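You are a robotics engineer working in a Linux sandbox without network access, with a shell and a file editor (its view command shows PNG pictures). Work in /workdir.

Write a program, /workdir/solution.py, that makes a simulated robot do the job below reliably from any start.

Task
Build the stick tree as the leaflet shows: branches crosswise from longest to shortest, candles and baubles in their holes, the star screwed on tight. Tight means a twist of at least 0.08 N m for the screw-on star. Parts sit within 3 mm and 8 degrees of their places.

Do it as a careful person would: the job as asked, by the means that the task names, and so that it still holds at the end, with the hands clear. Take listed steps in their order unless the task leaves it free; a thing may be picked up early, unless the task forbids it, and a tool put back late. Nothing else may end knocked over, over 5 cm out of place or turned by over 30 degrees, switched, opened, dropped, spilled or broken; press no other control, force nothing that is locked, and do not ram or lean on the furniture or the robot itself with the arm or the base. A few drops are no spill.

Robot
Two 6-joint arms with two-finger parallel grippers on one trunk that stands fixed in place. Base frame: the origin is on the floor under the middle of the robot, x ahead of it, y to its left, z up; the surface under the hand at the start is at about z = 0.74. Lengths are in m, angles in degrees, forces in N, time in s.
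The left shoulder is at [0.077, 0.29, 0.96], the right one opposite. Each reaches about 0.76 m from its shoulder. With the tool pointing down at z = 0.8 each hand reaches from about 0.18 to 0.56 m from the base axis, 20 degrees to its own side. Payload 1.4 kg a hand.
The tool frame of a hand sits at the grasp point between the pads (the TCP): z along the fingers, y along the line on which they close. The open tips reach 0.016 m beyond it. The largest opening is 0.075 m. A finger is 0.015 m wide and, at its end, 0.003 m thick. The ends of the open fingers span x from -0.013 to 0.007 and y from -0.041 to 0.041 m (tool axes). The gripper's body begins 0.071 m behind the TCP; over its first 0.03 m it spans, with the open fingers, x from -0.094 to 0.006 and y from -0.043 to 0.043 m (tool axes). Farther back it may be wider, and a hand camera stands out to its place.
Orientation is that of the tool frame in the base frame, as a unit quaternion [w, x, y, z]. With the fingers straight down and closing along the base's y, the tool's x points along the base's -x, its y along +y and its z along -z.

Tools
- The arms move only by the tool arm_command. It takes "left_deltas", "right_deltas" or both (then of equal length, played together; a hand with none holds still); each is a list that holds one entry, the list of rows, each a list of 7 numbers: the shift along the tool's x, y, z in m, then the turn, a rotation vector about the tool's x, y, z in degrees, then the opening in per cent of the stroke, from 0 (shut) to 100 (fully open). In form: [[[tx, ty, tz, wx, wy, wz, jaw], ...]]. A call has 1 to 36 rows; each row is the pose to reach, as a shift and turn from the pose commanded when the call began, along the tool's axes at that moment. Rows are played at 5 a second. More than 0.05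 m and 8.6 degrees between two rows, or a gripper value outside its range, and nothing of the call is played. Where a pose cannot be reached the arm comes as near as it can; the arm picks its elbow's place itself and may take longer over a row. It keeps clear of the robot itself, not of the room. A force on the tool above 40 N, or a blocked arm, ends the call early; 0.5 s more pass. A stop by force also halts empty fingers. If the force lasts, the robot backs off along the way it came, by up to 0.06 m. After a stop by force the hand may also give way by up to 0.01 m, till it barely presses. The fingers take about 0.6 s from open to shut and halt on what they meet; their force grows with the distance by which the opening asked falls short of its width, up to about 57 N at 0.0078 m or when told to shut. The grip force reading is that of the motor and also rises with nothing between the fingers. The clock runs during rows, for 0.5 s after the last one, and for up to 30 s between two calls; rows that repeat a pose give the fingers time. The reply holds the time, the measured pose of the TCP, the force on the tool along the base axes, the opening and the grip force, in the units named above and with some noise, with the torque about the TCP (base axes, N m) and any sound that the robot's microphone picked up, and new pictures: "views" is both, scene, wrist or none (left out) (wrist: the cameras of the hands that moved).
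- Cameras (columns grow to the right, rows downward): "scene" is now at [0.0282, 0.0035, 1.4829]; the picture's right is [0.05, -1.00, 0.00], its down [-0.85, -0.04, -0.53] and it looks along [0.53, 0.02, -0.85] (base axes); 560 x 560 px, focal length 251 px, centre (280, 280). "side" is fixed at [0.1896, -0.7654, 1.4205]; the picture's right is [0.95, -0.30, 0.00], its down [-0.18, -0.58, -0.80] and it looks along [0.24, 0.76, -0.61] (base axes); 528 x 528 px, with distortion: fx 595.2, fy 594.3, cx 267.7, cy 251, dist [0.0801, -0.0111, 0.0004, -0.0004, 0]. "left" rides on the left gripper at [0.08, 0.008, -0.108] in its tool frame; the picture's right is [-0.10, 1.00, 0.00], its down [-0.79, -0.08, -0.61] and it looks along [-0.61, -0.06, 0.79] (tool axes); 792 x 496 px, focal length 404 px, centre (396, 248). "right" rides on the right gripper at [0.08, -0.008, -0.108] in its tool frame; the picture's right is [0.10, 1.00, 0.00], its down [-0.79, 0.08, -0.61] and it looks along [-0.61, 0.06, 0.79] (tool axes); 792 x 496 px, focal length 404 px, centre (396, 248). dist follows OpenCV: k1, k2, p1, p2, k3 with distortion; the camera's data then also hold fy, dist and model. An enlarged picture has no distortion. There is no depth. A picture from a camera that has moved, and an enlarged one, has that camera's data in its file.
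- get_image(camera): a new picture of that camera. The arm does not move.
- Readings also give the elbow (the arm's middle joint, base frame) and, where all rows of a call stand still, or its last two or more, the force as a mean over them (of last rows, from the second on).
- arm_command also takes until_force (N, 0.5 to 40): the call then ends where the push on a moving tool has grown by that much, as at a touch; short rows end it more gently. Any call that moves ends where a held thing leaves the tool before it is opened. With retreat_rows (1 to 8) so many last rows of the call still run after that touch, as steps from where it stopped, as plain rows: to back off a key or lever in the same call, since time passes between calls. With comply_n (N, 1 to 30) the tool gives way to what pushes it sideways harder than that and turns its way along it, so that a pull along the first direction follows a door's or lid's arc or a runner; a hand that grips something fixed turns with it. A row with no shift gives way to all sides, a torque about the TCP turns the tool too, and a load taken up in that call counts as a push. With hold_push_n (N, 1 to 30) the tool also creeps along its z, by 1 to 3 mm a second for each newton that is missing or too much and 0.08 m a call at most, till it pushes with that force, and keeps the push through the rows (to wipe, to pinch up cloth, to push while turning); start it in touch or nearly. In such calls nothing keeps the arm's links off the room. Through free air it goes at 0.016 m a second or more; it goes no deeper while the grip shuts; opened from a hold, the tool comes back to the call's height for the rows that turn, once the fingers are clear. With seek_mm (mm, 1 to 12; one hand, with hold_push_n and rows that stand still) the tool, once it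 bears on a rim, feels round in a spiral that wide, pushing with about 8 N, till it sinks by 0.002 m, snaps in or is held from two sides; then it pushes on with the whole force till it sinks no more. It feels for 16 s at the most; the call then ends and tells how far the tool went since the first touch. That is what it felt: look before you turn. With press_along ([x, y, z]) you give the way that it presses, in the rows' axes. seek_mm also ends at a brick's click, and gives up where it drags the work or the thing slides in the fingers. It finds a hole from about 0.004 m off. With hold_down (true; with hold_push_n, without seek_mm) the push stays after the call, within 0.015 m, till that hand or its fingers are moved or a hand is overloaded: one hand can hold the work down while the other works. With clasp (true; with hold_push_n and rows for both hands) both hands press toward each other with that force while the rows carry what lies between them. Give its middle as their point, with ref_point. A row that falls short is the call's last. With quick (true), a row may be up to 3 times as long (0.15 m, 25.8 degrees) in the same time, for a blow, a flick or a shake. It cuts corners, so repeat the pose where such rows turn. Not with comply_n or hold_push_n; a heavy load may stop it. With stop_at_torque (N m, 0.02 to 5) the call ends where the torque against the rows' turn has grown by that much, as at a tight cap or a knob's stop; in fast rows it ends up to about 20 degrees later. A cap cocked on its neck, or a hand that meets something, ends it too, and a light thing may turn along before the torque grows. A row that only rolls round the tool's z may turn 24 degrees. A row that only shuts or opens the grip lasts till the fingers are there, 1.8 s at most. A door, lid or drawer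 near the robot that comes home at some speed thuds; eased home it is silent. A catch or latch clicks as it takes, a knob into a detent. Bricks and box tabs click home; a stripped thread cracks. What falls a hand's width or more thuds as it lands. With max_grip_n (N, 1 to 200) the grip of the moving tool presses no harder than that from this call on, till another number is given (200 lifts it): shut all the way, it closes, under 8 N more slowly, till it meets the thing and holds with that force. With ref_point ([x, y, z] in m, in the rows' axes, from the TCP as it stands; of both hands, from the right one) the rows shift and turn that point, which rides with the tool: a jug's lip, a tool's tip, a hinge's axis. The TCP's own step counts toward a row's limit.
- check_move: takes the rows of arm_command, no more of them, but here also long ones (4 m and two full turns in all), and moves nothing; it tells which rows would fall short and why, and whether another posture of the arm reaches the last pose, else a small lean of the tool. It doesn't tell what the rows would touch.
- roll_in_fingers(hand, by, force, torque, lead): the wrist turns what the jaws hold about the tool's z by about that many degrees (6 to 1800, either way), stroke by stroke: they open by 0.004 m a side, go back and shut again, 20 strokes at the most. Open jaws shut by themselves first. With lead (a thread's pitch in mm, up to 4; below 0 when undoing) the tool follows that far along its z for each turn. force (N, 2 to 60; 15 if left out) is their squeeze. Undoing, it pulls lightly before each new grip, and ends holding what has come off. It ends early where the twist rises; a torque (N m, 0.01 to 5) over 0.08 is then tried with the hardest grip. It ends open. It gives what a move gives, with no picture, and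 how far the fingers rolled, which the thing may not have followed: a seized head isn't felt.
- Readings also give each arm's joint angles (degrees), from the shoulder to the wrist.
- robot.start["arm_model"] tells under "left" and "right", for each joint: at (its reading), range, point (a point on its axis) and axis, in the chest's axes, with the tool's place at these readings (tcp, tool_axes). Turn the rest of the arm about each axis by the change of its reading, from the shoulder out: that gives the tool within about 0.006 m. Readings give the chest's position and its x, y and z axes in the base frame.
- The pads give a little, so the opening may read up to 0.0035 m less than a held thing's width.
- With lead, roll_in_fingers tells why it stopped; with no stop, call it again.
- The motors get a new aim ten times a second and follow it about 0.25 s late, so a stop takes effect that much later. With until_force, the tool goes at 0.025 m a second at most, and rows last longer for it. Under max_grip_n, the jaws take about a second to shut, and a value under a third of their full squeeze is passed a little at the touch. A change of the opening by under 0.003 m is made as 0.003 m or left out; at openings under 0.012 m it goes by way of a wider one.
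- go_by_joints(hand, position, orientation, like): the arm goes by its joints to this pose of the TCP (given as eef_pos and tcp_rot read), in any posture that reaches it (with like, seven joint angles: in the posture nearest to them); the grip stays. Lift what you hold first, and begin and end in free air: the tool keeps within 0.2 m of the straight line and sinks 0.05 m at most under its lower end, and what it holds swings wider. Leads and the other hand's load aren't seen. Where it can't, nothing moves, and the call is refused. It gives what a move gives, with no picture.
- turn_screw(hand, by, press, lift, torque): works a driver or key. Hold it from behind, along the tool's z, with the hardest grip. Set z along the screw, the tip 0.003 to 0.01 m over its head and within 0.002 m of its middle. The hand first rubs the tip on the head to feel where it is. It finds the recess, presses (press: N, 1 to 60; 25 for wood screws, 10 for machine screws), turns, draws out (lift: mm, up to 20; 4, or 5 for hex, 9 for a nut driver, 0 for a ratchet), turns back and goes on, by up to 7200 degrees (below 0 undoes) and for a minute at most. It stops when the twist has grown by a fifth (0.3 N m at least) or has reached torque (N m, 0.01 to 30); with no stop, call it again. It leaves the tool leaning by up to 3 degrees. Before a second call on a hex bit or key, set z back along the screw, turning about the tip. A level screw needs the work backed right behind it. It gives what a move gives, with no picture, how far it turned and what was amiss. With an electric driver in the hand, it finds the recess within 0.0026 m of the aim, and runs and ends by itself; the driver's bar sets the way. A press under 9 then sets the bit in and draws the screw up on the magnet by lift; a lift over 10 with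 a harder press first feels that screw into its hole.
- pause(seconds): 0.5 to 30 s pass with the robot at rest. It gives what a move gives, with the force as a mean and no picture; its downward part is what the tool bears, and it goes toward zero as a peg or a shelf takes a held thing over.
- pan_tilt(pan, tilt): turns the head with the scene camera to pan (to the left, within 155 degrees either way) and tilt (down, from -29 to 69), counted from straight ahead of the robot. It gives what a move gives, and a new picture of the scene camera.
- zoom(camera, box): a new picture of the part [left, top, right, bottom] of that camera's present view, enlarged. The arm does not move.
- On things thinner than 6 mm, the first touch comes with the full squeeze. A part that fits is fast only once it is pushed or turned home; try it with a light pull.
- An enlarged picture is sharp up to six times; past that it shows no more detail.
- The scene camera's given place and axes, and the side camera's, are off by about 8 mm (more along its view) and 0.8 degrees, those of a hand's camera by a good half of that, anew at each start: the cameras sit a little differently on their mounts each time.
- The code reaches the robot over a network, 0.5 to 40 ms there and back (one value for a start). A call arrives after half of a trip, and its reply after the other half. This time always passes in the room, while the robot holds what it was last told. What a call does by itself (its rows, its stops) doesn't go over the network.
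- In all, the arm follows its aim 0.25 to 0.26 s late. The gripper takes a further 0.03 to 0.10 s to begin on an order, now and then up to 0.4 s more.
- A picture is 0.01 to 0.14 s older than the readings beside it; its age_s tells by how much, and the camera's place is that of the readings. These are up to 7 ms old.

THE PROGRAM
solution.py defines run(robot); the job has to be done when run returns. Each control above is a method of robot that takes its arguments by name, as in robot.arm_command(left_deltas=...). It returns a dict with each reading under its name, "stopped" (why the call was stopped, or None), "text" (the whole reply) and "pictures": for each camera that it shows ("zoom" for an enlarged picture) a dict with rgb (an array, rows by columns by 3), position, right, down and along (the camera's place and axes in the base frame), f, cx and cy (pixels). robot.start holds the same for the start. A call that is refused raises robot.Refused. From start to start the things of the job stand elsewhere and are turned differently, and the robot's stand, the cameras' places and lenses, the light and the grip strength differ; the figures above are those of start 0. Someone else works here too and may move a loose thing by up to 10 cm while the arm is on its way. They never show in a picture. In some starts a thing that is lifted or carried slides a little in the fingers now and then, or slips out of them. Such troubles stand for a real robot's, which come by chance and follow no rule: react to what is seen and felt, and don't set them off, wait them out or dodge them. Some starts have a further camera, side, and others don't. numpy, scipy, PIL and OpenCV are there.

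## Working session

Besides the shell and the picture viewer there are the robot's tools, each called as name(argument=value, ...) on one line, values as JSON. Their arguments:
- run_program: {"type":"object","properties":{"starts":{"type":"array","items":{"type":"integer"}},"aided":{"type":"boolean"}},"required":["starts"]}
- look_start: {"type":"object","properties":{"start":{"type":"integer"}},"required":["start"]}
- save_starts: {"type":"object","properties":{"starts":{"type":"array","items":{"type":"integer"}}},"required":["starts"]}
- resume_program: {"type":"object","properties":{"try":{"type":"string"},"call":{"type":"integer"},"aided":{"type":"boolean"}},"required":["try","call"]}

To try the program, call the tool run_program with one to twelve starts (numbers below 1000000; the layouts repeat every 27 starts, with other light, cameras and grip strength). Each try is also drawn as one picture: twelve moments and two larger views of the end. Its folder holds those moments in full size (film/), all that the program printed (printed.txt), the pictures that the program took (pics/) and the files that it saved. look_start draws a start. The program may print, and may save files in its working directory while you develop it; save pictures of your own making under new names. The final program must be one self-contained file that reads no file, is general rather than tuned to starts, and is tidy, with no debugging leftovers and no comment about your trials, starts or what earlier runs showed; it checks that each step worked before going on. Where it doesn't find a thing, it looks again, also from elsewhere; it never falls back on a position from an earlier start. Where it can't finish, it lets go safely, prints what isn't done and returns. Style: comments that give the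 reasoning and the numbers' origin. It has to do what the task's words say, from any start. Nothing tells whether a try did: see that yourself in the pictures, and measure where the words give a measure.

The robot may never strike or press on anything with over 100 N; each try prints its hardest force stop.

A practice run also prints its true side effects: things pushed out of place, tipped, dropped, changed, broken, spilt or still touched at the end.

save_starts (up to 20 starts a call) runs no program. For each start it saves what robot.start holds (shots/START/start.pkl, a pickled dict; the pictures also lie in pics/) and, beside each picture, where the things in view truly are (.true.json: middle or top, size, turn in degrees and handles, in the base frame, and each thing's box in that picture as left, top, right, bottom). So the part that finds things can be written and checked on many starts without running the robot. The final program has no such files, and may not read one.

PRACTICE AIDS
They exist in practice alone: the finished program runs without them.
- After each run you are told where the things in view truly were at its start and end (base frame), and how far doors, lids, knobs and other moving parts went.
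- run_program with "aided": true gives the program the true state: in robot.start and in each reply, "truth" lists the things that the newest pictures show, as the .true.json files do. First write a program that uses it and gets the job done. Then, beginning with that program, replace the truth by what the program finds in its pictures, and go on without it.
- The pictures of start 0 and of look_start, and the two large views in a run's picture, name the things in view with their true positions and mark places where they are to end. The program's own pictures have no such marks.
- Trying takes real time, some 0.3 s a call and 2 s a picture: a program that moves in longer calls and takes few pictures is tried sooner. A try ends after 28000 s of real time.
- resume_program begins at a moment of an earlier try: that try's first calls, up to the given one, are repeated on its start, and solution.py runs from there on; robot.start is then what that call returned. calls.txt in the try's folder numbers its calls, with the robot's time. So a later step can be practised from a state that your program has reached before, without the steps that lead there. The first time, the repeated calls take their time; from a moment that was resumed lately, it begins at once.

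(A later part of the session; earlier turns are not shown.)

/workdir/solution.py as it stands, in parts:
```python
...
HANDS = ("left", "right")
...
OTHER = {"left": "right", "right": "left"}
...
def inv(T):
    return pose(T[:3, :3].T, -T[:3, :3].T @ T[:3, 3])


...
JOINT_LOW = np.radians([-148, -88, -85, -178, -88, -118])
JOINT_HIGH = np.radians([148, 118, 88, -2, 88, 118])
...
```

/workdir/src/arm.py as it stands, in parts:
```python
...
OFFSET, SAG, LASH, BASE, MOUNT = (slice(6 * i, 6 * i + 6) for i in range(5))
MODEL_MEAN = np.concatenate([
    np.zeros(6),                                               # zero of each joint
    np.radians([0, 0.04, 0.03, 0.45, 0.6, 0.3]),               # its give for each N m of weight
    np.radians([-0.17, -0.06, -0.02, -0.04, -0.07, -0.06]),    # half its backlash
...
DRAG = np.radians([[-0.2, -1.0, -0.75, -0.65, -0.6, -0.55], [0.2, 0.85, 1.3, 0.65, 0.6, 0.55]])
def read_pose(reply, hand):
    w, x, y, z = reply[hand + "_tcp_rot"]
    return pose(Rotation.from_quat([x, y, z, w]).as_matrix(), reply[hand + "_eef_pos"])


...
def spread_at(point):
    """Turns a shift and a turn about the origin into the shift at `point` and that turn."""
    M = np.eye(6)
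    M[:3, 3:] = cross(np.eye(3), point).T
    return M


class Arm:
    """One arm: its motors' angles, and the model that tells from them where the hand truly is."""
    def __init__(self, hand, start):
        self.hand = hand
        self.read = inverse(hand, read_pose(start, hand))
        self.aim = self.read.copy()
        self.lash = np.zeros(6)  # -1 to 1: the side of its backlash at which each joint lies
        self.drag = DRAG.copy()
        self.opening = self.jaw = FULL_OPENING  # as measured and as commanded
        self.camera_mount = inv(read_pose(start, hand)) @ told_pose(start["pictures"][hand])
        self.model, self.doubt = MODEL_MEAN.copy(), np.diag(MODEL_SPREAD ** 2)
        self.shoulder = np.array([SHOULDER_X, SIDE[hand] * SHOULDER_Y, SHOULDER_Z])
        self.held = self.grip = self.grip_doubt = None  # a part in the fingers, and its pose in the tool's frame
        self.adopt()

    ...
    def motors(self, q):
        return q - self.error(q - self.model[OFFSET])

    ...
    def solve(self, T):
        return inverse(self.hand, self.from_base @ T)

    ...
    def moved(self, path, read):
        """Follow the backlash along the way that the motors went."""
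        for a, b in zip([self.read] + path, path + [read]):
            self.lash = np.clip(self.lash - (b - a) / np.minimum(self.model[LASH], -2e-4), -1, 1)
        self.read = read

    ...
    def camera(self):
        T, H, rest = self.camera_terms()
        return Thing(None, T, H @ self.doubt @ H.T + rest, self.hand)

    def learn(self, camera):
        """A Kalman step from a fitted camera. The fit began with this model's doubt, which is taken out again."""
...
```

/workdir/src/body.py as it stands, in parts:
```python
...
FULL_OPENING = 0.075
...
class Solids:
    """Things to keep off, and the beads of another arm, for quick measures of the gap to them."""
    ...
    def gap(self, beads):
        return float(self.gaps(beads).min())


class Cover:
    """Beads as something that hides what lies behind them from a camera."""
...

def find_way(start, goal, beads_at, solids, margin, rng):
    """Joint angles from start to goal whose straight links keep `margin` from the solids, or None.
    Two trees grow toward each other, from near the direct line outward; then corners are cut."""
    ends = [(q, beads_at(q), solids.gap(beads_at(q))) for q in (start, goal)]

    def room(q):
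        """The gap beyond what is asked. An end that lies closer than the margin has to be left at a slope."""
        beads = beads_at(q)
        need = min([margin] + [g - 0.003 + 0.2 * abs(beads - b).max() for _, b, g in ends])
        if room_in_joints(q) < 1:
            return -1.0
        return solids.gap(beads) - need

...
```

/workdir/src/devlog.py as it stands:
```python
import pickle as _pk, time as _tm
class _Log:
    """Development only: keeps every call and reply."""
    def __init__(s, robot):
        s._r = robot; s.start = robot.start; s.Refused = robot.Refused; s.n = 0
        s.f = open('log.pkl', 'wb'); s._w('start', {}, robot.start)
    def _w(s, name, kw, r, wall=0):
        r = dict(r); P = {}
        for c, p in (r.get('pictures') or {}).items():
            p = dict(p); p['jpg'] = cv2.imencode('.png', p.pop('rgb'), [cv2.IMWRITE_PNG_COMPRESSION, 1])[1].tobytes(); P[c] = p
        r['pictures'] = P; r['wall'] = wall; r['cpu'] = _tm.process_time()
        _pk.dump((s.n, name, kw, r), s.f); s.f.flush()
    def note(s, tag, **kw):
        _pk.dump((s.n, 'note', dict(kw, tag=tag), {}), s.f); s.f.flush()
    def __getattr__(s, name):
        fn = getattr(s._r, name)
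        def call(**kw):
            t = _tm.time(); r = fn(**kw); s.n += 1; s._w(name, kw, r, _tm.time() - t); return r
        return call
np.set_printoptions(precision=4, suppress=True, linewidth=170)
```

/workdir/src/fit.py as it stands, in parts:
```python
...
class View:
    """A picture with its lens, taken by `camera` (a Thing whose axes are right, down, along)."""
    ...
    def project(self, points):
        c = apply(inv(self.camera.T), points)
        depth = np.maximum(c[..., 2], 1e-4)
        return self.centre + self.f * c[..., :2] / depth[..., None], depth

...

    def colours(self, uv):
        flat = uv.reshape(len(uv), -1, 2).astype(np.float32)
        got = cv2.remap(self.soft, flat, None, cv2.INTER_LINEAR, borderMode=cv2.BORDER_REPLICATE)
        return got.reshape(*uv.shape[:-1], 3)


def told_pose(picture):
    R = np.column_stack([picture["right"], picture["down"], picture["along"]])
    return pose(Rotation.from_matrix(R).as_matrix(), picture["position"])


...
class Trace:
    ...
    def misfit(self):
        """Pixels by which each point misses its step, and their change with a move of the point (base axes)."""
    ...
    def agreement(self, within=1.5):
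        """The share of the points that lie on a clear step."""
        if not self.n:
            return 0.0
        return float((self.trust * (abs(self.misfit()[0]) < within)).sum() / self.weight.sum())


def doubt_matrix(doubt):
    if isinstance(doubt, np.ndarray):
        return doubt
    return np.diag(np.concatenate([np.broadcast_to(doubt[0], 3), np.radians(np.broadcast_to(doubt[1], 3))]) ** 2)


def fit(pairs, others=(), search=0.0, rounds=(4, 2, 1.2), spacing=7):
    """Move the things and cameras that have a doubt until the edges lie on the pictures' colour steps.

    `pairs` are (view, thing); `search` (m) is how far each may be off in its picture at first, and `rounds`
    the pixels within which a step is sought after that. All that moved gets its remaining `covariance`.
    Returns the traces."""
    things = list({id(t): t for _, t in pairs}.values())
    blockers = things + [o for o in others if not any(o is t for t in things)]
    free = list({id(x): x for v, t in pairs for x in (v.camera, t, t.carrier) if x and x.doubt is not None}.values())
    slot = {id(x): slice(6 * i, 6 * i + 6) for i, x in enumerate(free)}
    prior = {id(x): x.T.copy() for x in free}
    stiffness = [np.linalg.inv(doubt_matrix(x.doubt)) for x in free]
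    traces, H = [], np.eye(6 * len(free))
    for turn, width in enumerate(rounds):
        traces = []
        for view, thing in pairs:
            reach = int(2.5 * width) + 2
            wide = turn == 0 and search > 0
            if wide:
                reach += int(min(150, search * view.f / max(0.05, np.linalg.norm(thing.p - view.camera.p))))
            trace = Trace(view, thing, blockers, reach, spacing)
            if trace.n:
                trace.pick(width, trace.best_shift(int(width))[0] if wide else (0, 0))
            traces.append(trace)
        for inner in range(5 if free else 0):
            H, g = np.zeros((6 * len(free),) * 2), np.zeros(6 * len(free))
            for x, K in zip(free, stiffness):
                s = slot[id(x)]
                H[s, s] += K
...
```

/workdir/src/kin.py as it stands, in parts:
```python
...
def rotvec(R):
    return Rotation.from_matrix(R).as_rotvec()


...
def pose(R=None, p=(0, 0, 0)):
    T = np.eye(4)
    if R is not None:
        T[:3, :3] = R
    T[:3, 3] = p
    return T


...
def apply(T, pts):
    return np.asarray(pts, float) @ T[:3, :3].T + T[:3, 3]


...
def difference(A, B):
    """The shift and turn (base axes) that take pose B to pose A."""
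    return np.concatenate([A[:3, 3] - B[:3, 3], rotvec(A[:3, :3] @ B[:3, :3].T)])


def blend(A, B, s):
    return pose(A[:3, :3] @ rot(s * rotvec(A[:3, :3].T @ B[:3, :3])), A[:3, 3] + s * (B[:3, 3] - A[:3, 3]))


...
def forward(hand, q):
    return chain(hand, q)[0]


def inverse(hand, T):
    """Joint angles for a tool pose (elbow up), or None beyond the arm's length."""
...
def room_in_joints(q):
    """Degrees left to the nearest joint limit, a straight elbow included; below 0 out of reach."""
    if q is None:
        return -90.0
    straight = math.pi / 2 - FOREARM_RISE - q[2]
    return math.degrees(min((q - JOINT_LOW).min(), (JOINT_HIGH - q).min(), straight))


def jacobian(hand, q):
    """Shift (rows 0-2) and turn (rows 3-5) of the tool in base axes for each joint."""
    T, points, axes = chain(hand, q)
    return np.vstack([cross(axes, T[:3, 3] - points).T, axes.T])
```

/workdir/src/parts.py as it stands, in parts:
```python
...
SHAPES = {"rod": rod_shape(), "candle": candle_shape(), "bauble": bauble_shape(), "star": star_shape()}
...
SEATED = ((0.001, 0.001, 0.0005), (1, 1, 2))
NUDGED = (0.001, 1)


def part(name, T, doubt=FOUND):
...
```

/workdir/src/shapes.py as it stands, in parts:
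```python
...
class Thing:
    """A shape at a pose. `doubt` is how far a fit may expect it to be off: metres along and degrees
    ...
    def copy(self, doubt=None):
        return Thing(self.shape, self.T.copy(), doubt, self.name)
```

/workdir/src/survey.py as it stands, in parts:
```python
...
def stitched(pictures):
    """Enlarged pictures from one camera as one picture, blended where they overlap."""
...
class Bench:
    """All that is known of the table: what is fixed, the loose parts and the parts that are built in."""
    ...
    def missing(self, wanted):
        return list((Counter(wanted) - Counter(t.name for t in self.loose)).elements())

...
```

```bash
cd /workdir && python3 - <<'E'
s=open('/workdir/src/arm.py').read()
s=s.replace("    np.zeros(6),                                               # zero","    np.radians([0, 0.25, -0.1, 0, 0, 0]),                      # zero").replace("[0, 0.04, 0.03, 0.45, 0.6, 0.3]","[0, 0.04, 0.02, 0.62, 1.0, 0.3]")
open('/workdir/src/arm.py','w').write(s)
s=open('/workdir/src/fit.py').read()
s=s.replace('''def fit(pairs, others=(), search=0.0,''','''def leeway(view, thing):
    """How far (m) the doubts let a thing lie from its expected place in a view."""
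    far = np.linalg.norm(thing.p - view.camera.p)
    movers = [(thing, 0.03)] + ([] if thing.carrier is view.camera else [(view.camera, far), (thing.carrier, 0.15)])
    spreads = [(np.diag(doubt_matrix(x.doubt)), lever) for x, lever in movers if x and x.doubt is not None]
    return min(0.03, 2.5 * math.sqrt(sum(v[:3].max() + v[3:].max() * lever ** 2 for v, lever in spreads)))


def fit(pairs, others=(), search=0.0,''')
s=s.replace('''`search` (m) is how far each may be off in its picture at first, and `rounds`
    the pixels within which a step is sought after that. All that moved gets its remaining `covariance`.
    Returns the traces."""''','''`search` (m; None: as the doubts allow) is how far each may be off at first, and
    `rounds` the pixels within which a step is sought after that. All that moved gets its remaining
    `covariance`. Returns the traces."""''')
s=s.replace('''            wide = turn == 0 and search > 0
            if wide:
                reach += int(min(150, search * view.f / max(0.05, np.linalg.norm(thing.p - view.camera.p))))
''','''            wide = 0 if turn else leeway(view, thing) if search is None else search
            reach += int(min(150, wide * view.f / max(0.05, np.linalg.norm(thing.p - view.camera.p))))
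''')
s=s.replace('''    def colours(self, uv):''','''    def shows(self, thing):
        """Whether any of a thing may be in the picture."""
        centre, radius = thing.shape.bounds
        uv, depth = self.project(apply(thing.T, centre))
        margin = radius * self.f * 1.5 / depth
        return bool(((uv > -margin) & (uv < self.size + margin)).all())

    def colours(self, uv):''')
open('/workdir/src/fit.py','w').write(s)
E
cat > src/rig.py <<'E'
# ---------------------------------------------------------------- moving and looking


class Trouble(Exception):
    """A step did not go as it was planned."""


def in_axes(R, covariance):
    """A covariance of shift and turn, turned by R."""
    M = np.kron(np.eye(2), R)
    return M @ doubt_matrix(covariance) @ M.T


class Rig:
    """The robot, with what is known of its arms and of the table."""

    def __init__(self, robot):
        self.robot = robot
        self.arms = {hand: Arm(hand, robot.start) for hand in HANDS}
        self.rng = np.random.default_rng(1)
        self.bench = self.head = self.head_lens = None

    def other(self, arm):
        return self.arms[OTHER[arm.hand]]

    def note(self, reply, moved=None, path=()):
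        for arm in self.arms.values():
            if arm.hand + "_eef_pos" in reply:
                read = inverse(arm.hand, read_pose(reply, arm.hand))
                arm.moved(list(path) if arm is moved else [], arm.read if read is None else read)
                arm.opening = max(0.0, reply[arm.hand + "_gripper_width"])
        return reply

    def anchor(self, arm, aim):
        """Rows count from the commanded pose, which only this call sets outright."""
        T = forward(arm.hand, np.clip(aim, JOINT_LOW + 0.01, JOINT_HIGH - 0.01))
        x, y, z, w = Rotation.from_matrix(T[:3, :3]).as_quat().tolist()
        self.note(self.robot.go_by_joints(hand=arm.hand, position=T[:3, 3].tolist(), orientation=[w, x, y, z]))
        arm.aim = inverse(arm.hand, T)

    def play(self, arm, aims, jaw=None, **options):
        """Command these motor angles, a row each."""
        arm.jaw = arm.jaw if jaw is None else min(jaw, FULL_OPENING)
        rows, last = [], arm.aim
        for aim in aims:
            aim = np.clip(aim, JOINT_LOW + 0.003, JOINT_HIGH - 0.003)
            far, turn = gap(forward(arm.hand, last), forward(arm.hand, aim))
            n = 1 + int(max(far / 0.047, turn / 8.0))  # under the limits for a row
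            rows += [last + (aim - last) * (i + 1) / n for i in range(n)]
            last = aim
        for chunk in (rows[i:i + 36] for i in range(0, len(rows), 36)):
            back, deltas, path = inv(forward(arm.hand, arm.aim)), [], [arm.read]
            for aim in chunk:
                D = back @ forward(arm.hand, aim)
                deltas.append([*D[:3, 3].tolist(), *np.degrees(rotvec(D[:3, :3])).tolist(), 100 * arm.jaw / FULL_OPENING])
                path.append(np.clip(path[-1], aim - arm.drag[1], aim - arm.drag[0]))
            reply = self.robot.arm_command(**{arm.hand + "_deltas": [deltas]}, **options)
            # Over a long way the rows tell best how a joint came to rest; over a short one the readings do.
            path = np.where(np.ptp(path, axis=0) > 0.02, np.array(path) - path[-1] + inverse(arm.hand, read_pose(reply, arm.hand)), arm.read)
            self.note(reply, arm, path)
            arm.aim = chunk[-1]
            if reply["stopped"] or "out of reach" in reply["text"]:
                if "commanded pose is now the measured one" in reply["text"]:
                    arm.aim = arm.read.copy()
                else:
                    self.anchor(arm, arm.read)
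                raise Trouble(reply["stopped"] or f"the {arm.hand} arm fell short")
        return reply

    def glide(self, arm, path, relax=True, **options):
        """Follow true joint angles, a row each, with the command leading each joint by its friction."""
        at, aims = arm.q, []
        for q in path:
            going = np.sign(q - at) * (abs(q - at) > 0.0015)
            at = np.where(going != 0, q, at)
            lead = np.where(going == 0, arm.drag.mean(0), np.where(going > 0, arm.drag[1], arm.drag[0]))
            aims.append(arm.motors(at) - arm.model[LASH] * going + lead)
        rest = [arm.motors(at) + arm.drag.mean(0)] if relax else []
        return self.play(arm, aims + aims[-1:] + rest, **options)

    def obstacles(self, arm, but=()):
        return Solids(self.bench.things(but) + self.bench.room, self.other(arm).beads())

    def travel(self, arm, goal, jaw=None):
        """Go through free air to true joint angles, the slower the closer things are."""
        solids = self.obstacles(arm)
        carried = arm.carried(None if jaw is None else max(jaw, arm.opening))
        way = None
        for margin in (0.025, 0.012):
            way = way or find_way(arm.q, goal, lambda q: arm.beads(q, carried), arm.room, solids, margin, self.rng)
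        if way is None:
            raise Trouble(f"no free way for the {arm.hand} arm")
        path, step = [], 0.008
        for a, b in zip(way, way[1:]):
            s = 0.0
            while s < 1:
                beads = arm.beads(a + s * (b - a), carried)
                rate = max(100 * np.linalg.norm(arm.beads(a + (s + 0.01) * (b - a), carried) - beads, axis=1).max(), 1e-6)
                step = min(0.045, step + 0.015, 0.006 + 0.6 * max(solids.gap(beads), 0), 0.01 + 0.5 * (1 - s) * rate)
                s = min(1.0, s + step / rate)
                path.append(a + s * (b - a))
        self.glide(arm, path, jaw=jaw)

    def line(self, arm, T, step=0.01, **options):
        """Take the tool straight to a pose."""
        start = arm.tool()
        far, turn = gap(start, T)
        n = 1 + int(max(far, turn / 400) / step)
        path = [arm.solve(blend(start, T, (i + 1) / n)) for i in range(n)]
        if min(arm.room(q) for q in path) < -1:
            raise Trouble(f"a straight way is out of the {arm.hand} arm's reach")
        return self.glide(arm, path, **options)

    def settle(self, arm, T, point=(0, 0, 0), within=(0.001, 0.001, 0.001), tries=6):
        """Bring a point of the tool to where it is at pose T, by the readings. Returns what is still missing.

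        The shoulder and elbow stick and then jump by a third of a degree, and the base joint is loose, so the
        last millimetres are left to the wrist, at the price of a slight lean."""
        within = np.asarray(within)
        for attempt in range(tries + 1):
            q, tool = arm.q, arm.tool()
            miss = np.concatenate([apply(T, point) - apply(tool, point), difference(T, tool)[3:]])
            if attempt == tries or (abs(miss[:3]) < within).all() and np.linalg.norm(miss[3:]) < 0.02:
                return miss[:3]
            J = spread_at(apply(tool, point) - tool[:3, 3]) @ jacobian(arm.hand, q)
            weight = np.concatenate([1 / within, [60, 60, 60]])
            best = None
            for free in ([3, 4, 5], [0, 3, 4, 5], [2, 3, 4, 5], [1, 3, 4, 5], [0, 2, 3, 4, 5], [0, 1, 3, 4, 5], range(6)):
                move = np.zeros(6)
                A = J[:, free] * weight[:, None]
                move[free] = np.linalg.solve(A.T @ A + 100 * np.eye(len(free)), A.T @ (miss * weight))
                cost = (((J @ move - miss) * weight) ** 2).sum() + 0.45 * (len(free) - 3)
                if best is None or cost < best[0]:
                    best = cost, move
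            going = np.sign(best[1]) * (abs(best[1]) > 0.0004)
            move = (best[1] - arm.model[LASH] * (going - arm.lash)) * abs(going)
            lead = np.where(going == 0, arm.drag.mean(0), np.where(going > 0, arm.drag[1], arm.drag[0]))
            before = arm.read
            self.play(arm, [before + move + lead] * 3 + [before + move + arm.drag.mean(0)])
            short = np.clip(before + move - arm.read, -0.005, 0.005)
            for side in (0, 1):
                arm.drag[side] += 0.6 * short * (going == 2 * side - 1)
            arm.drag = np.clip(arm.drag, DRAG - 0.6 * abs(DRAG), DRAG + 0.6 * abs(DRAG))

    def set_jaw(self, arm, opening, **options):
        self.play(arm, [arm.aim] * 2, opening, **options)

    def covers(self, cameras=None):
        return [Cover(arm.beads(carried=arm.carried(held=False)), 0.002, (cameras or {}).get(arm.hand))
                for arm in self.arms.values()]

    def hand_picture(self, arm):
        picture = self.robot.get_image(camera=arm.hand)["pictures"][arm.hand]
        read = inverse(arm.hand, told_pose(picture) @ inv(arm.told_mount))
        arm.moved([], arm.read if read is None else read)
        return picture

    def head_view(self, points, size=None):
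        """An enlarged picture from the head that holds the points, stitched from several if need be."""
        f, centre, width = self.head_lens
        local = apply(inv(self.head.T), points)
        uv = centre + f * local[:, :2] / local[:, 2:]
        size = size or int(np.clip(np.ptp(uv, axis=0).max(), width / 6 + 1, width))
        edges = []
        for low, high in zip(np.clip(uv.min(0), 0, width), np.clip(uv.max(0), 0, width)):
            n = max(1, int(np.ceil((high - low - 12) / (size - 10))))
            starts = np.linspace(low, high - size, n) if n > 1 else np.array([(low + high - size) / 2])
            edges.append(np.clip(starts, 0, width - size).astype(int).tolist())
        pictures = [self.robot.zoom(camera="scene", box=[x, y, x + size, y + size])["pictures"]["zoom"]
                    for x, y in itertools.product(*edges)]
        return View(stitched(pictures), self.head)

    def look(self, arms, head_at=None, pictures=None):
        """Fit all that the hands' cameras show, and the head's around `head_at`: the arms' models, the parts and
        what is held are brought up to date. Each part gets `seen`, its count of edge points, and `score`."""
        pictures = pictures or [self.hand_picture(arm) for arm in arms]
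        cameras = {hand: arm.camera() for hand, arm in self.arms.items()}
        views = [View(picture, cameras[arm.hand]) for arm, picture in zip(arms, pictures)]
        if head_at is not None:
            views.append(self.head_view(head_at + 0.1 * np.array([(0, -1, 0.3), (0, 1, -1)])))
        holders = [arm for arm in self.arms.values() if arm.held]
        for arm in holders:
            tool = arm.tool()
            arm.held.T, arm.held.carrier = tool @ arm.grip, cameras[arm.hand]
            arm.held.doubt = in_axes(tool[:3, :3], arm.grip_doubt)
        things = self.bench.things() + [arm.held for arm in holders]
        before = [t.T for t in things]
        pairs = [(view, t) for view in views for t in things if view.shows(t)]
        unsure = max(leeway(view, self.bench.fixed[0]) for view in views) > 0.008
        traces = fit(pairs, things + self.covers(cameras) + self.bench.room[1:], None, (5, 4, 2, 1.2) if unsure else (3, 1.8, 1.2))
        trusted = all(agreement([t for t in traces if t.view is view]) > 0.45 for view in views[:len(arms)])
        for thing, T in zip(things, before):
            own = [t for t in traces if t.thing is thing]
            thing.seen, thing.score = sum(t.n for t in own), agreement(own)
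            thing.share = thing.seen / max(1, sum(t.expected for t in own))
            if thing.carrier is None and thing.doubt is not None:
                if trusted and thing.score > 0.4:
                    thing.doubt = thing.covariance + doubt_matrix(DRIFT)
                else:
                    thing.T = T
        for arm in holders:
            held, tool = arm.held, cameras[arm.hand].T @ inv(arm.mount)
            if held.score > 0.4:
                arm.grip = inv(tool) @ held.T
                arm.grip_doubt = in_axes(tool[:3, :3].T, held.covariance) + doubt_matrix(DRIFT)
            held.carrier = None
        for arm in arms if trusted else ():
            if hasattr(cameras[arm.hand], "covariance"):
                arm.learn(cameras[arm.hand])
        DEV.look(self, views, traces)
        return trusted
E
python3 - <<'E'
s=open('/workdir/src/arm.py').read()
s=s.replace('''        self.camera_mount = inv(''','''        self.camera_mount = self.told_mount = inv(''')
open('/workdir/src/arm.py','w').write(s)
s=open('/workdir/src/body.py').read()
s=s.replace("def find_way(start, goal, beads_at, solids, margin, rng):","def find_way(start, goal, beads_at, joint_room, solids, margin, rng):")
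s=s.replace('''        if room_in_joints(q) < 1:''','''        if joint_room(q) < least_room:''')
s=s.replace('''
    def room(q):''','''    least_room = min(2, joint_room(start) - 0.1, joint_room(goal) - 0.1)

    def room(q):''')
open('/workdir/src/body.py','w').write(s)
s=open('/workdir/src/parts.py').read()
s=s.replace("NUDGED = (0.001, 1)\n","NUDGED = (0.001, 1)\nDRIFT = (0.0003, 0.3)  # added after each look, so that old pictures fade\n")
open('/workdir/src/parts.py','w').write(s)
E
cat >> src/devlog.py <<'E'
class _Dev:
    log = None; k = 0; out = None
    def say(s, *a):
        if s.out is None: s.out = open('dev.txt', 'w')
        print('[%d]' % (s.log.n if s.log else 0), *a, file=s.out, flush=True)
    def look(s, rig, views, traces):
        rec = []
        for v in views:
            pts = []
            for t in traces:
                if t.view is v and t.n:
                    uv = v.project(apply(t.thing.T, t.local))[0]; pts.append(np.column_stack([uv, (t.trust > 0.2) & (abs(t.misfit()[0]) < 1.5)]).astype(np.float32))
            rec.append((v.camera.name, np.vstack(pts) if pts else np.zeros((0, 3)), v.camera.T.copy()))
        things = {id(t.thing): t.thing for t in traces if t.n}
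        if s.log: s.log.note('look', views=rec, things=[(t.name, t.T.copy(), t.seen, t.score) for t in things.values()])
    def save(s, job, tag):
        def th(t): return None if t is None else (t.name, t.T, t.doubt, {k: v for k, v in t.__dict__.items() if k not in ('shape', 'carrier')})
        A = {h: {k: (th(v) if k == 'held' else v) for k, v in a.__dict__.items()} for h, a in job.arms.items()}
        st = dict(arms=A, foot=job.bench.foot, loose=[th(t) for t in job.bench.loose], built=[th(t) for t in job.bench.built], head=th(job.head), lens=job.head_lens, extra={k: v for k, v in job.__dict__.items() if k in ('wanted', 'done')})
        _pk.dump(st, open('state_%s_%d.pkl' % (tag, s.log.n + s.base), 'wb')); s.say('saved', tag, s.log.n + s.base)
    base = 0
    def load(s, cls, robot, path):
        st = _pk.load(open(path, 'rb')); job = cls.__new__(cls); job.robot = robot; job.rng = np.random.default_rng(2); s.base = int(path.split('_')[-1][:-4])
        def th(x):
            if x is None: return None
            t = Thing(SHAPES.get(x[0]), x[1]); t.__dict__.update(x[3]); return t
        job.arms = {}
        for h, d in st['arms'].items():
            a = Arm.__new__(Arm); a.__dict__.update(d); a.held = th(d['held']); job.arms[h] = a
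        job.bench = Bench(st['foot']); job.bench.loose = [th(t) for t in st['loose']]; job.bench.built = [th(t) for t in st['built']]
        job.head = th(st['head']); job.head_lens = st['lens']; job.__dict__.update(st['extra']); return job
DEV = _Dev()
E
```

```text
(no output)
```

```bash
cd /workdir && wc -l src/*.py
```

```text
  122 src/arm.py
  149 src/body.py
   52 src/devlog.py
   14 src/eye.py
  248 src/fit.py
   12 src/head.py
  153 src/kin.py
  121 src/parts.py
  211 src/rig.py
  170 src/shapes.py
  188 src/survey.py
   22 src/x1.py
   38 src/x2.py
   65 src/x3.py
   27 src/x_base.py
 1592 total
```

```bash
cd /workdir && cat src/head.py src/kin.py src/shapes.py
```

```text
import itertools
import math
from collections import Counter
from functools import cached_property

import cv2
import numpy as np
from scipy import ndimage, optimize
from scipy.spatial import ConvexHull
from scipy.spatial.distance import cdist
from scipy.spatial.transform import Rotation

# ---------------------------------------------------------------- poses

UP = np.array([0.0, 0.0, 1.0])
HANDS = ("left", "right")
SIDE = {"left": 1.0, "right": -1.0}
OTHER = {"left": "right", "right": "left"}


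def unit(v):
    v = np.asarray(v, float)
    return v / np.linalg.norm(v)


def cross(a, b):
    """np.cross without its overhead."""
    a, b = np.asarray(a), np.asarray(b)
    return a[..., [1, 2, 0]] * b[..., [2, 0, 1]] - a[..., [2, 0, 1]] * b[..., [1, 2, 0]]


def rot(vec):
    """Rotation matrix of a rotation vector in radians."""
    return cv2.Rodrigues(np.asarray(vec, float).reshape(3, 1))[0]


def rotvec(R):
    return Rotation.from_matrix(R).as_rotvec()


def rot_z(deg):
    return rot([0, 0, np.radians(deg)])


def pose(R=None, p=(0, 0, 0)):
    T = np.eye(4)
    if R is not None:
        T[:3, :3] = R
    T[:3, 3] = p
    return T


def inv(T):
    return pose(T[:3, :3].T, -T[:3, :3].T @ T[:3, 3])


def apply(T, pts):
    return np.asarray(pts, float) @ T[:3, :3].T + T[:3, 3]


def shifted(T, d):
    return pose(T[:3, :3], T[:3, 3] + np.asarray(d, float))


def turned(T, vec, about):
    """T turned by a rotation vector (base axes, radians) about a point."""
    R = rot(vec)
    return pose(R @ T[:3, :3], about + R @ (T[:3, 3] - about))


def gap(A, B):
    """Distance (m) and angle (degrees) between two poses."""
    return (float(np.linalg.norm(A[:3, 3] - B[:3, 3])),
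            float(np.degrees(np.linalg.norm(rotvec(A[:3, :3].T @ B[:3, :3])))))


def difference(A, B):
    """The shift and turn (base axes) that take pose B to pose A."""
    return np.concatenate([A[:3, 3] - B[:3, 3], rotvec(A[:3, :3] @ B[:3, :3].T)])


def blend(A, B, s):
    return pose(A[:3, :3] @ rot(s * rotvec(A[:3, :3].T @ B[:3, :3])), A[:3, 3] + s * (B[:3, 3] - A[:3, 3]))


def wrap(deg, period=360.0):
    return (deg + period / 2) % period - period / 2


def heading(v):
    return float(np.degrees(np.arctan2(v[1], v[0])))


def tool_axes(azimuth, pitch):
    """Fingers that close level and lean by `pitch` from straight down toward `azimuth`."""
    c, s = np.cos(np.radians(pitch)), np.sin(np.radians(pitch))
    return rot_z(azimuth) @ np.array([[-c, 0, s], [0, 1, 0], [-s, 0, -c]])


# ---------------------------------------------------------------- the arms' geometry
# Link sizes from robot.start["arm_model"]. Joint angles are in radians and, for both arms alike,
# zero with the upper arm upright, the forearm level and the fingers straight down.

SHOULDER_X, SHOULDER_Y, SHOULDER_Z, SHOULDER_OUT = 0.06, 0.30, 0.96, 0.02
UPPER_ARM, FOREARM, WRIST = 0.264, (0.245, 0.060), 0.074
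TCP_ASIDE, TCP_AHEAD = 0.044, 0.1663
JOINT_LOW = np.radians([-148, -88, -85, -178, -88, -118])
JOINT_HIGH = np.radians([148, 118, 88, -2, 88, 118])
FOREARM_LENGTH = float(np.hypot(*FOREARM))
FOREARM_RISE = float(np.arctan2(FOREARM[1], FOREARM[0]))


def chain(hand, q):
    """The tool's pose, and a point on and the direction of each joint's axis."""
    points, axes = np.empty((6, 3)), np.empty((6, 3))
    p, R = np.array([SHOULDER_X, SIDE[hand] * SHOULDER_Y, SHOULDER_Z]), np.eye(3)
    links = (((0, 0, 0), (0, 0, 1)), ((SHOULDER_OUT, 0, 0), (0, 1, 0)), ((0, 0, UPPER_ARM), (0, -1, 0)),
             ((FOREARM[0], 0, FOREARM[1]), (0, 1, 0)), ((0, 0, -WRIST), (1, 0, 0)), ((0, 0, 0), (0, 0, 1)))
    for i, (step, axis) in enumerate(links):
        p = p + R @ step
        points[i], axes[i] = p, R @ axis
        R = R @ rot(np.multiply(axis, q[i]))
    T = pose(R @ np.diag([-1.0, 1.0, -1.0]), p + R @ (-TCP_ASIDE, 0, -TCP_AHEAD))
    return T, points, axes


def forward(hand, q):
    return chain(hand, q)[0]


def inverse(hand, T):
    """Joint angles for a tool pose (elbow up), or None beyond the arm's length."""
    x, z = T[:3, 0], T[:3, 2]
    w = T[:3, 3] - TCP_ASIDE * x - TCP_AHEAD * z - (SHOULDER_X, SIDE[hand] * SHOULDER_Y, SHOULDER_Z)
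    q1 = math.atan2(w[1], w[0])
    c, s = math.cos(q1), math.sin(q1)
    z_out, z_side = c * z[0] + s * z[1], -s * z[0] + c * z[1]
    q5 = math.asin(max(-1.0, min(1.0, z_side)))
    lean = math.atan2(-z_out, -z[2])
    r = math.hypot(w[0], w[1]) - SHOULDER_OUT + WRIST * math.sin(lean)
    h = w[2] + WRIST * math.cos(lean)
    d = math.hypot(r, h)
    if not 0.06 < d < UPPER_ARM + FOREARM_LENGTH:
        return None
    at_shoulder = math.acos((UPPER_ARM ** 2 + d * d - FOREARM_LENGTH ** 2) / (2 * UPPER_ARM * d))
    at_elbow = math.acos((UPPER_ARM ** 2 + FOREARM_LENGTH ** 2 - d * d) / (2 * UPPER_ARM * FOREARM_LENGTH))
    q2 = math.atan2(r, h) - at_shoulder
    q3 = at_elbow - math.pi / 2 - FOREARM_RISE
    ahead = np.array([c * math.cos(lean), s * math.cos(lean), -math.sin(lean)])
    q6 = math.atan2(x @ cross(z, ahead), -(x @ ahead))
    return np.array([q1, q2, q3, lean - q2 + q3, q5, q6])


def room_in_joints(q):
    """Degrees left to the nearest joint limit, a straight elbow included; below 0 out of reach."""
    if q is None:
        return -90.0
    straight = math.pi / 2 - FOREARM_RISE - q[2]
    return math.degrees(min((q - JOINT_LOW).min(), (JOINT_HIGH - q).min(), straight))


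def jacobian(hand, q):
    """Shift (rows 0-2) and turn (rows 3-5) of the tool in base axes for each joint."""
    T, points, axes = chain(hand, q)
    return np.vstack([cross(axes, T[:3, 3] - points).T, axes.T])
# ---------------------------------------------------------------- shapes, as the cameras see them


class Shape:
    """Edges to look for in a picture, convex lumps that hide what lies behind them, and solids to keep off."""

    def __init__(self):
        self.rows, self.balls, self.lumps, self.corners, self.solids = [], [], [], [], []
        self.beads = np.zeros((0, 4))
        self._table = None

    @cached_property
    def bounds(self):
        """The middle and radius of a ball round all the lumps."""
        points = np.vstack(self.corners or [np.zeros(3)])
        centre = (points.min(0) + points.max(0)) / 2
        return centre, np.linalg.norm(points - centre, axis=1).max() + 0.002

    def box(self, size, z0, z1, at=(0, 0), frame=None, radius=0.0):
        """A solid box whose edges are rounded by `radius`. Small ones are also filled with beads (x, y, z,
        radius), which stand for the thing while a hand moves it."""
        T = (np.eye(4) if frame is None else frame) @ pose(None, (*at, (z0 + z1) / 2))
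        half = np.array([*size, z1 - z0]) / 2
        self.solids.append((T, np.maximum(half - radius, 0), radius))
        if half.max() < 0.15:
            r = radius or min(half.min(), 0.005)
            lines = [np.linspace(r - h, h - r, 1 + int(np.ceil((h - r) / max(r, 0.006) - 1e-6))) for h in half]
            beads = apply(T, list(itertools.product(*lines)))
            self.beads = np.vstack([self.beads, np.column_stack([beads, np.full(len(beads), r)])])
        return self

    def post(self, width, z0, z1, at=(0, 0)):
        return self.box((width, width), z0, z1, at, radius=min(width, z1 - z0) / 2)

    def edge(self, a, b, n1, n2, paint, kind="sharp", radius=0.0, weight=1.0):
        """An outward edge between faces n1 and n2. A smooth one shows only as an outline; a rim has a
        dark hole on the side of n2; a seam is where the face n1 runs into another thing."""
        self.rows.append((*a, *b, *n1, *n2, PAINTS.index(paint), KINDS.index(kind), radius, weight))

    def lump(self, points):
        self.corners.append(np.asarray(points, float))
        self.lumps.append(np.unique(ConvexHull(self.corners[-1]).equations.round(7), axis=0))
        return self

    def prism(self, outline, z0, z1, paint, taper=1.0, smooth=False, radius=0.0, low="sharp", high="sharp",
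              low_weight=1.0, end_weight=1.0, convex=True, frame=None):
        """An outline (anticlockwise) drawn up from z0 to z1 and scaled by `taper` on the way."""
        F = np.eye(4) if frame is None else frame
        outline = np.asarray(outline, float)
        lo = apply(F, np.column_stack([outline, np.full(len(outline), z0)]))
        hi = apply(F, np.column_stack([outline * taper, np.full(len(outline), z1)]))
        normals = cross(np.roll(lo, -1, 0) - lo, hi - lo)
        normals /= np.linalg.norm(normals, axis=1, keepdims=True)
        up = F[:3, 2]
        for i, n in enumerate(normals):
            j = (i + 1) % len(normals)
            if cross(n, normals[j]) @ up > 0:
                self.edge(lo[j], hi[j], n, normals[j], paint, "smooth" if smooth else "sharp", radius)
            weight = end_weight if abs(n[0]) > 0.99 else 1.0
            if high:
                self.edge(hi[i], hi[j], n, up, paint, high, radius, weight)
            if low:
                self.edge(lo[i], lo[j], n, -up, paint, low, radius * (low == "sharp"), weight * low_weight)
        if convex:
            step = max(1, len(lo) // 8)
            self.lump(np.vstack([lo[::step], hi[::step]]))
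        return self

    def hole(self, outline, z, paint, up=1.0):
        points = np.column_stack([outline, np.full(len(outline), z)])
        for a, b in zip(points, np.roll(points, -1, 0)):
            self.edge(a, b, UP * up, unit(cross(UP, b - a)), paint, "rim")
        return self

    def ball(self, centre, r, paint):
        self.balls.append((np.asarray(centre, float), r, PAINTS.index(paint)))
        corners = [p for p in itertools.product((-1, 0, 1), repeat=3) if any(p)]
        return self.lump([centre + r * unit(p) for p in corners])

    def outline_points(self, eye, spacing):
        """Points on the edges that face a camera at `eye`, `spacing` (an angle) apart: their places,
        directions, the way into the painted face, their paint, kind and weight."""
        out = []
        if self.rows:
            if self._table is None:
                self._table = np.array(self.rows)
            t = self._table
            a, b, n1, n2, kind = t[:, 0:3], t[:, 3:6], t[:, 6:9], t[:, 9:12], t[:, 13]
            sight = eye - (a + b) / 2
            far = np.linalg.norm(sight, axis=1)
            sight = sight / far[:, None]
            f1, f2 = (n1 * sight).sum(1), (n2 * sight).sum(1)
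            border = (f1 > 0) != (f2 > 0)
            shown = np.select([kind == SMOOTH, kind == RIM, kind == SEAM],
                              [border, f1 > 0.05, f1 > 0.05], border | (np.minimum(f1, f2) > 0.04))
            along = b - a
            length = np.linalg.norm(along, axis=1)
            along = along / length[:, None]
            across = cross(along, sight)
            seen = np.linalg.norm(across, axis=1)
            across = across / np.maximum(seen, 1e-9)[:, None]
            first = (f1 > 0) | (kind == RIM)
            front, back = np.where(first[:, None], n1, n2), np.where(first[:, None], n2, n1)
            into = -(back - front * (front * back).sum(1, keepdims=True))
            across *= np.where((across * into).sum(1) < 0, -1.0, 1.0)[:, None]
            # A rounded edge lies inside the sharp corner that its faces would make.
            middle = (n1 + n2) / np.maximum(1 + (n1 * n2).sum(1), 0.2)[:, None]
            bulge = np.where(border[:, None], -across, middle / np.linalg.norm(middle, axis=1, keepdims=True))
            inset = t[:, 14:15] * (bulge - middle)
            count = np.where(shown, length * seen / far / spacing, 0)
            total = np.concatenate([[0], np.cumsum(np.minimum(count, 40))])
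            at = np.arange(0.5, total[-1])
            e = np.searchsorted(total, at) - 1
            s = 0.04 + 0.92 * (at - total[e]) / (total[e + 1] - total[e])
            kinds = np.where((kind == SHARP) & ~border, CREASE, kind)
            weight = t[:, 15] * np.where((kinds == CREASE) & (t[:, 14] > 0.001), 0.3, 1.0)
            out.append(np.column_stack([(a + inset)[e] + (s * length[e])[:, None] * along[e], along[e], across[e],
                                        t[e, 12], kinds[e], weight[e]]))
        for centre, r, paint in self.balls:
            far = np.linalg.norm(eye - centre)
            w = (eye - centre) / far
            u = unit(cross(w, np.eye(3)[np.argmin(abs(w))]))
            n = int(np.clip(2 * np.pi * r / far / spacing, 12, 60))
            angle = np.arange(n)[:, None] * 2 * np.pi / n
            spoke = np.cos(angle) * u + np.sin(angle) * cross(w, u)
            points = centre + w * r * r / far + spoke * r * math.sqrt(max(0.0, 1 - (r / far) ** 2))
            out.append(np.column_stack([points, cross(w, spoke), -spoke, np.tile([paint, SMOOTH, 1.0], (n, 1))]))
        return np.vstack(out) if out else np.zeros((0, 12))

    def hides(self, eye, points, margin):
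        """Which sight lines from `eye` to the points pass through a lump grown by `margin`."""
        hidden = np.zeros(len(points), bool)
        for planes in self.lumps:
            at_eye = planes[:, :3] @ eye + planes[:, 3] - margin
            rate = (points - eye) @ planes[:, :3].T
            cut = -at_eye / np.where(abs(rate) < 1e-12, 1e-12, rate)
            enter = np.where(rate < 0, cut, 0).max(1)
            leave = np.where(rate >= 0, cut, 1).min(1)
            hidden |= np.maximum(enter, 0) < np.minimum(leave, 1)
        return hidden


KINDS = ("sharp", "smooth", "rim", "seam", "crease")
SHARP, SMOOTH, RIM, SEAM, CREASE = range(5)
PAINTS = ("green", "red", "brown", "wood", "white", "yellow", "brass", "flame", "black", "any")


def oblong(x, y=None, at=(0, 0)):
    y = x if y is None else y
    return np.array([(x, -y), (x, y), (-x, y), (-x, -y)]) / 2 + at


def circle(diameter, at=(0, 0), n=32):
    angle = np.arange(n) * 2 * np.pi / n
    return np.column_stack([np.cos(angle), np.sin(angle)]) * diameter / 2 * 1.002 + at


class Thing:
    """A shape at a pose. `doubt` is how far a fit may expect it to be off: metres along and degrees
    about the base axes, or their covariance; None holds it fast. It moves along with its `carrier`."""

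    def __init__(self, shape, T, doubt=None, name="", carrier=None):
        self.shape, self.T, self.doubt, self.name, self.carrier = shape, T, doubt, name, carrier

    @property
    def p(self):
        return self.T[:3, 3]

    def copy(self, doubt=None):
        return Thing(self.shape, self.T.copy(), doubt, self.name)
```

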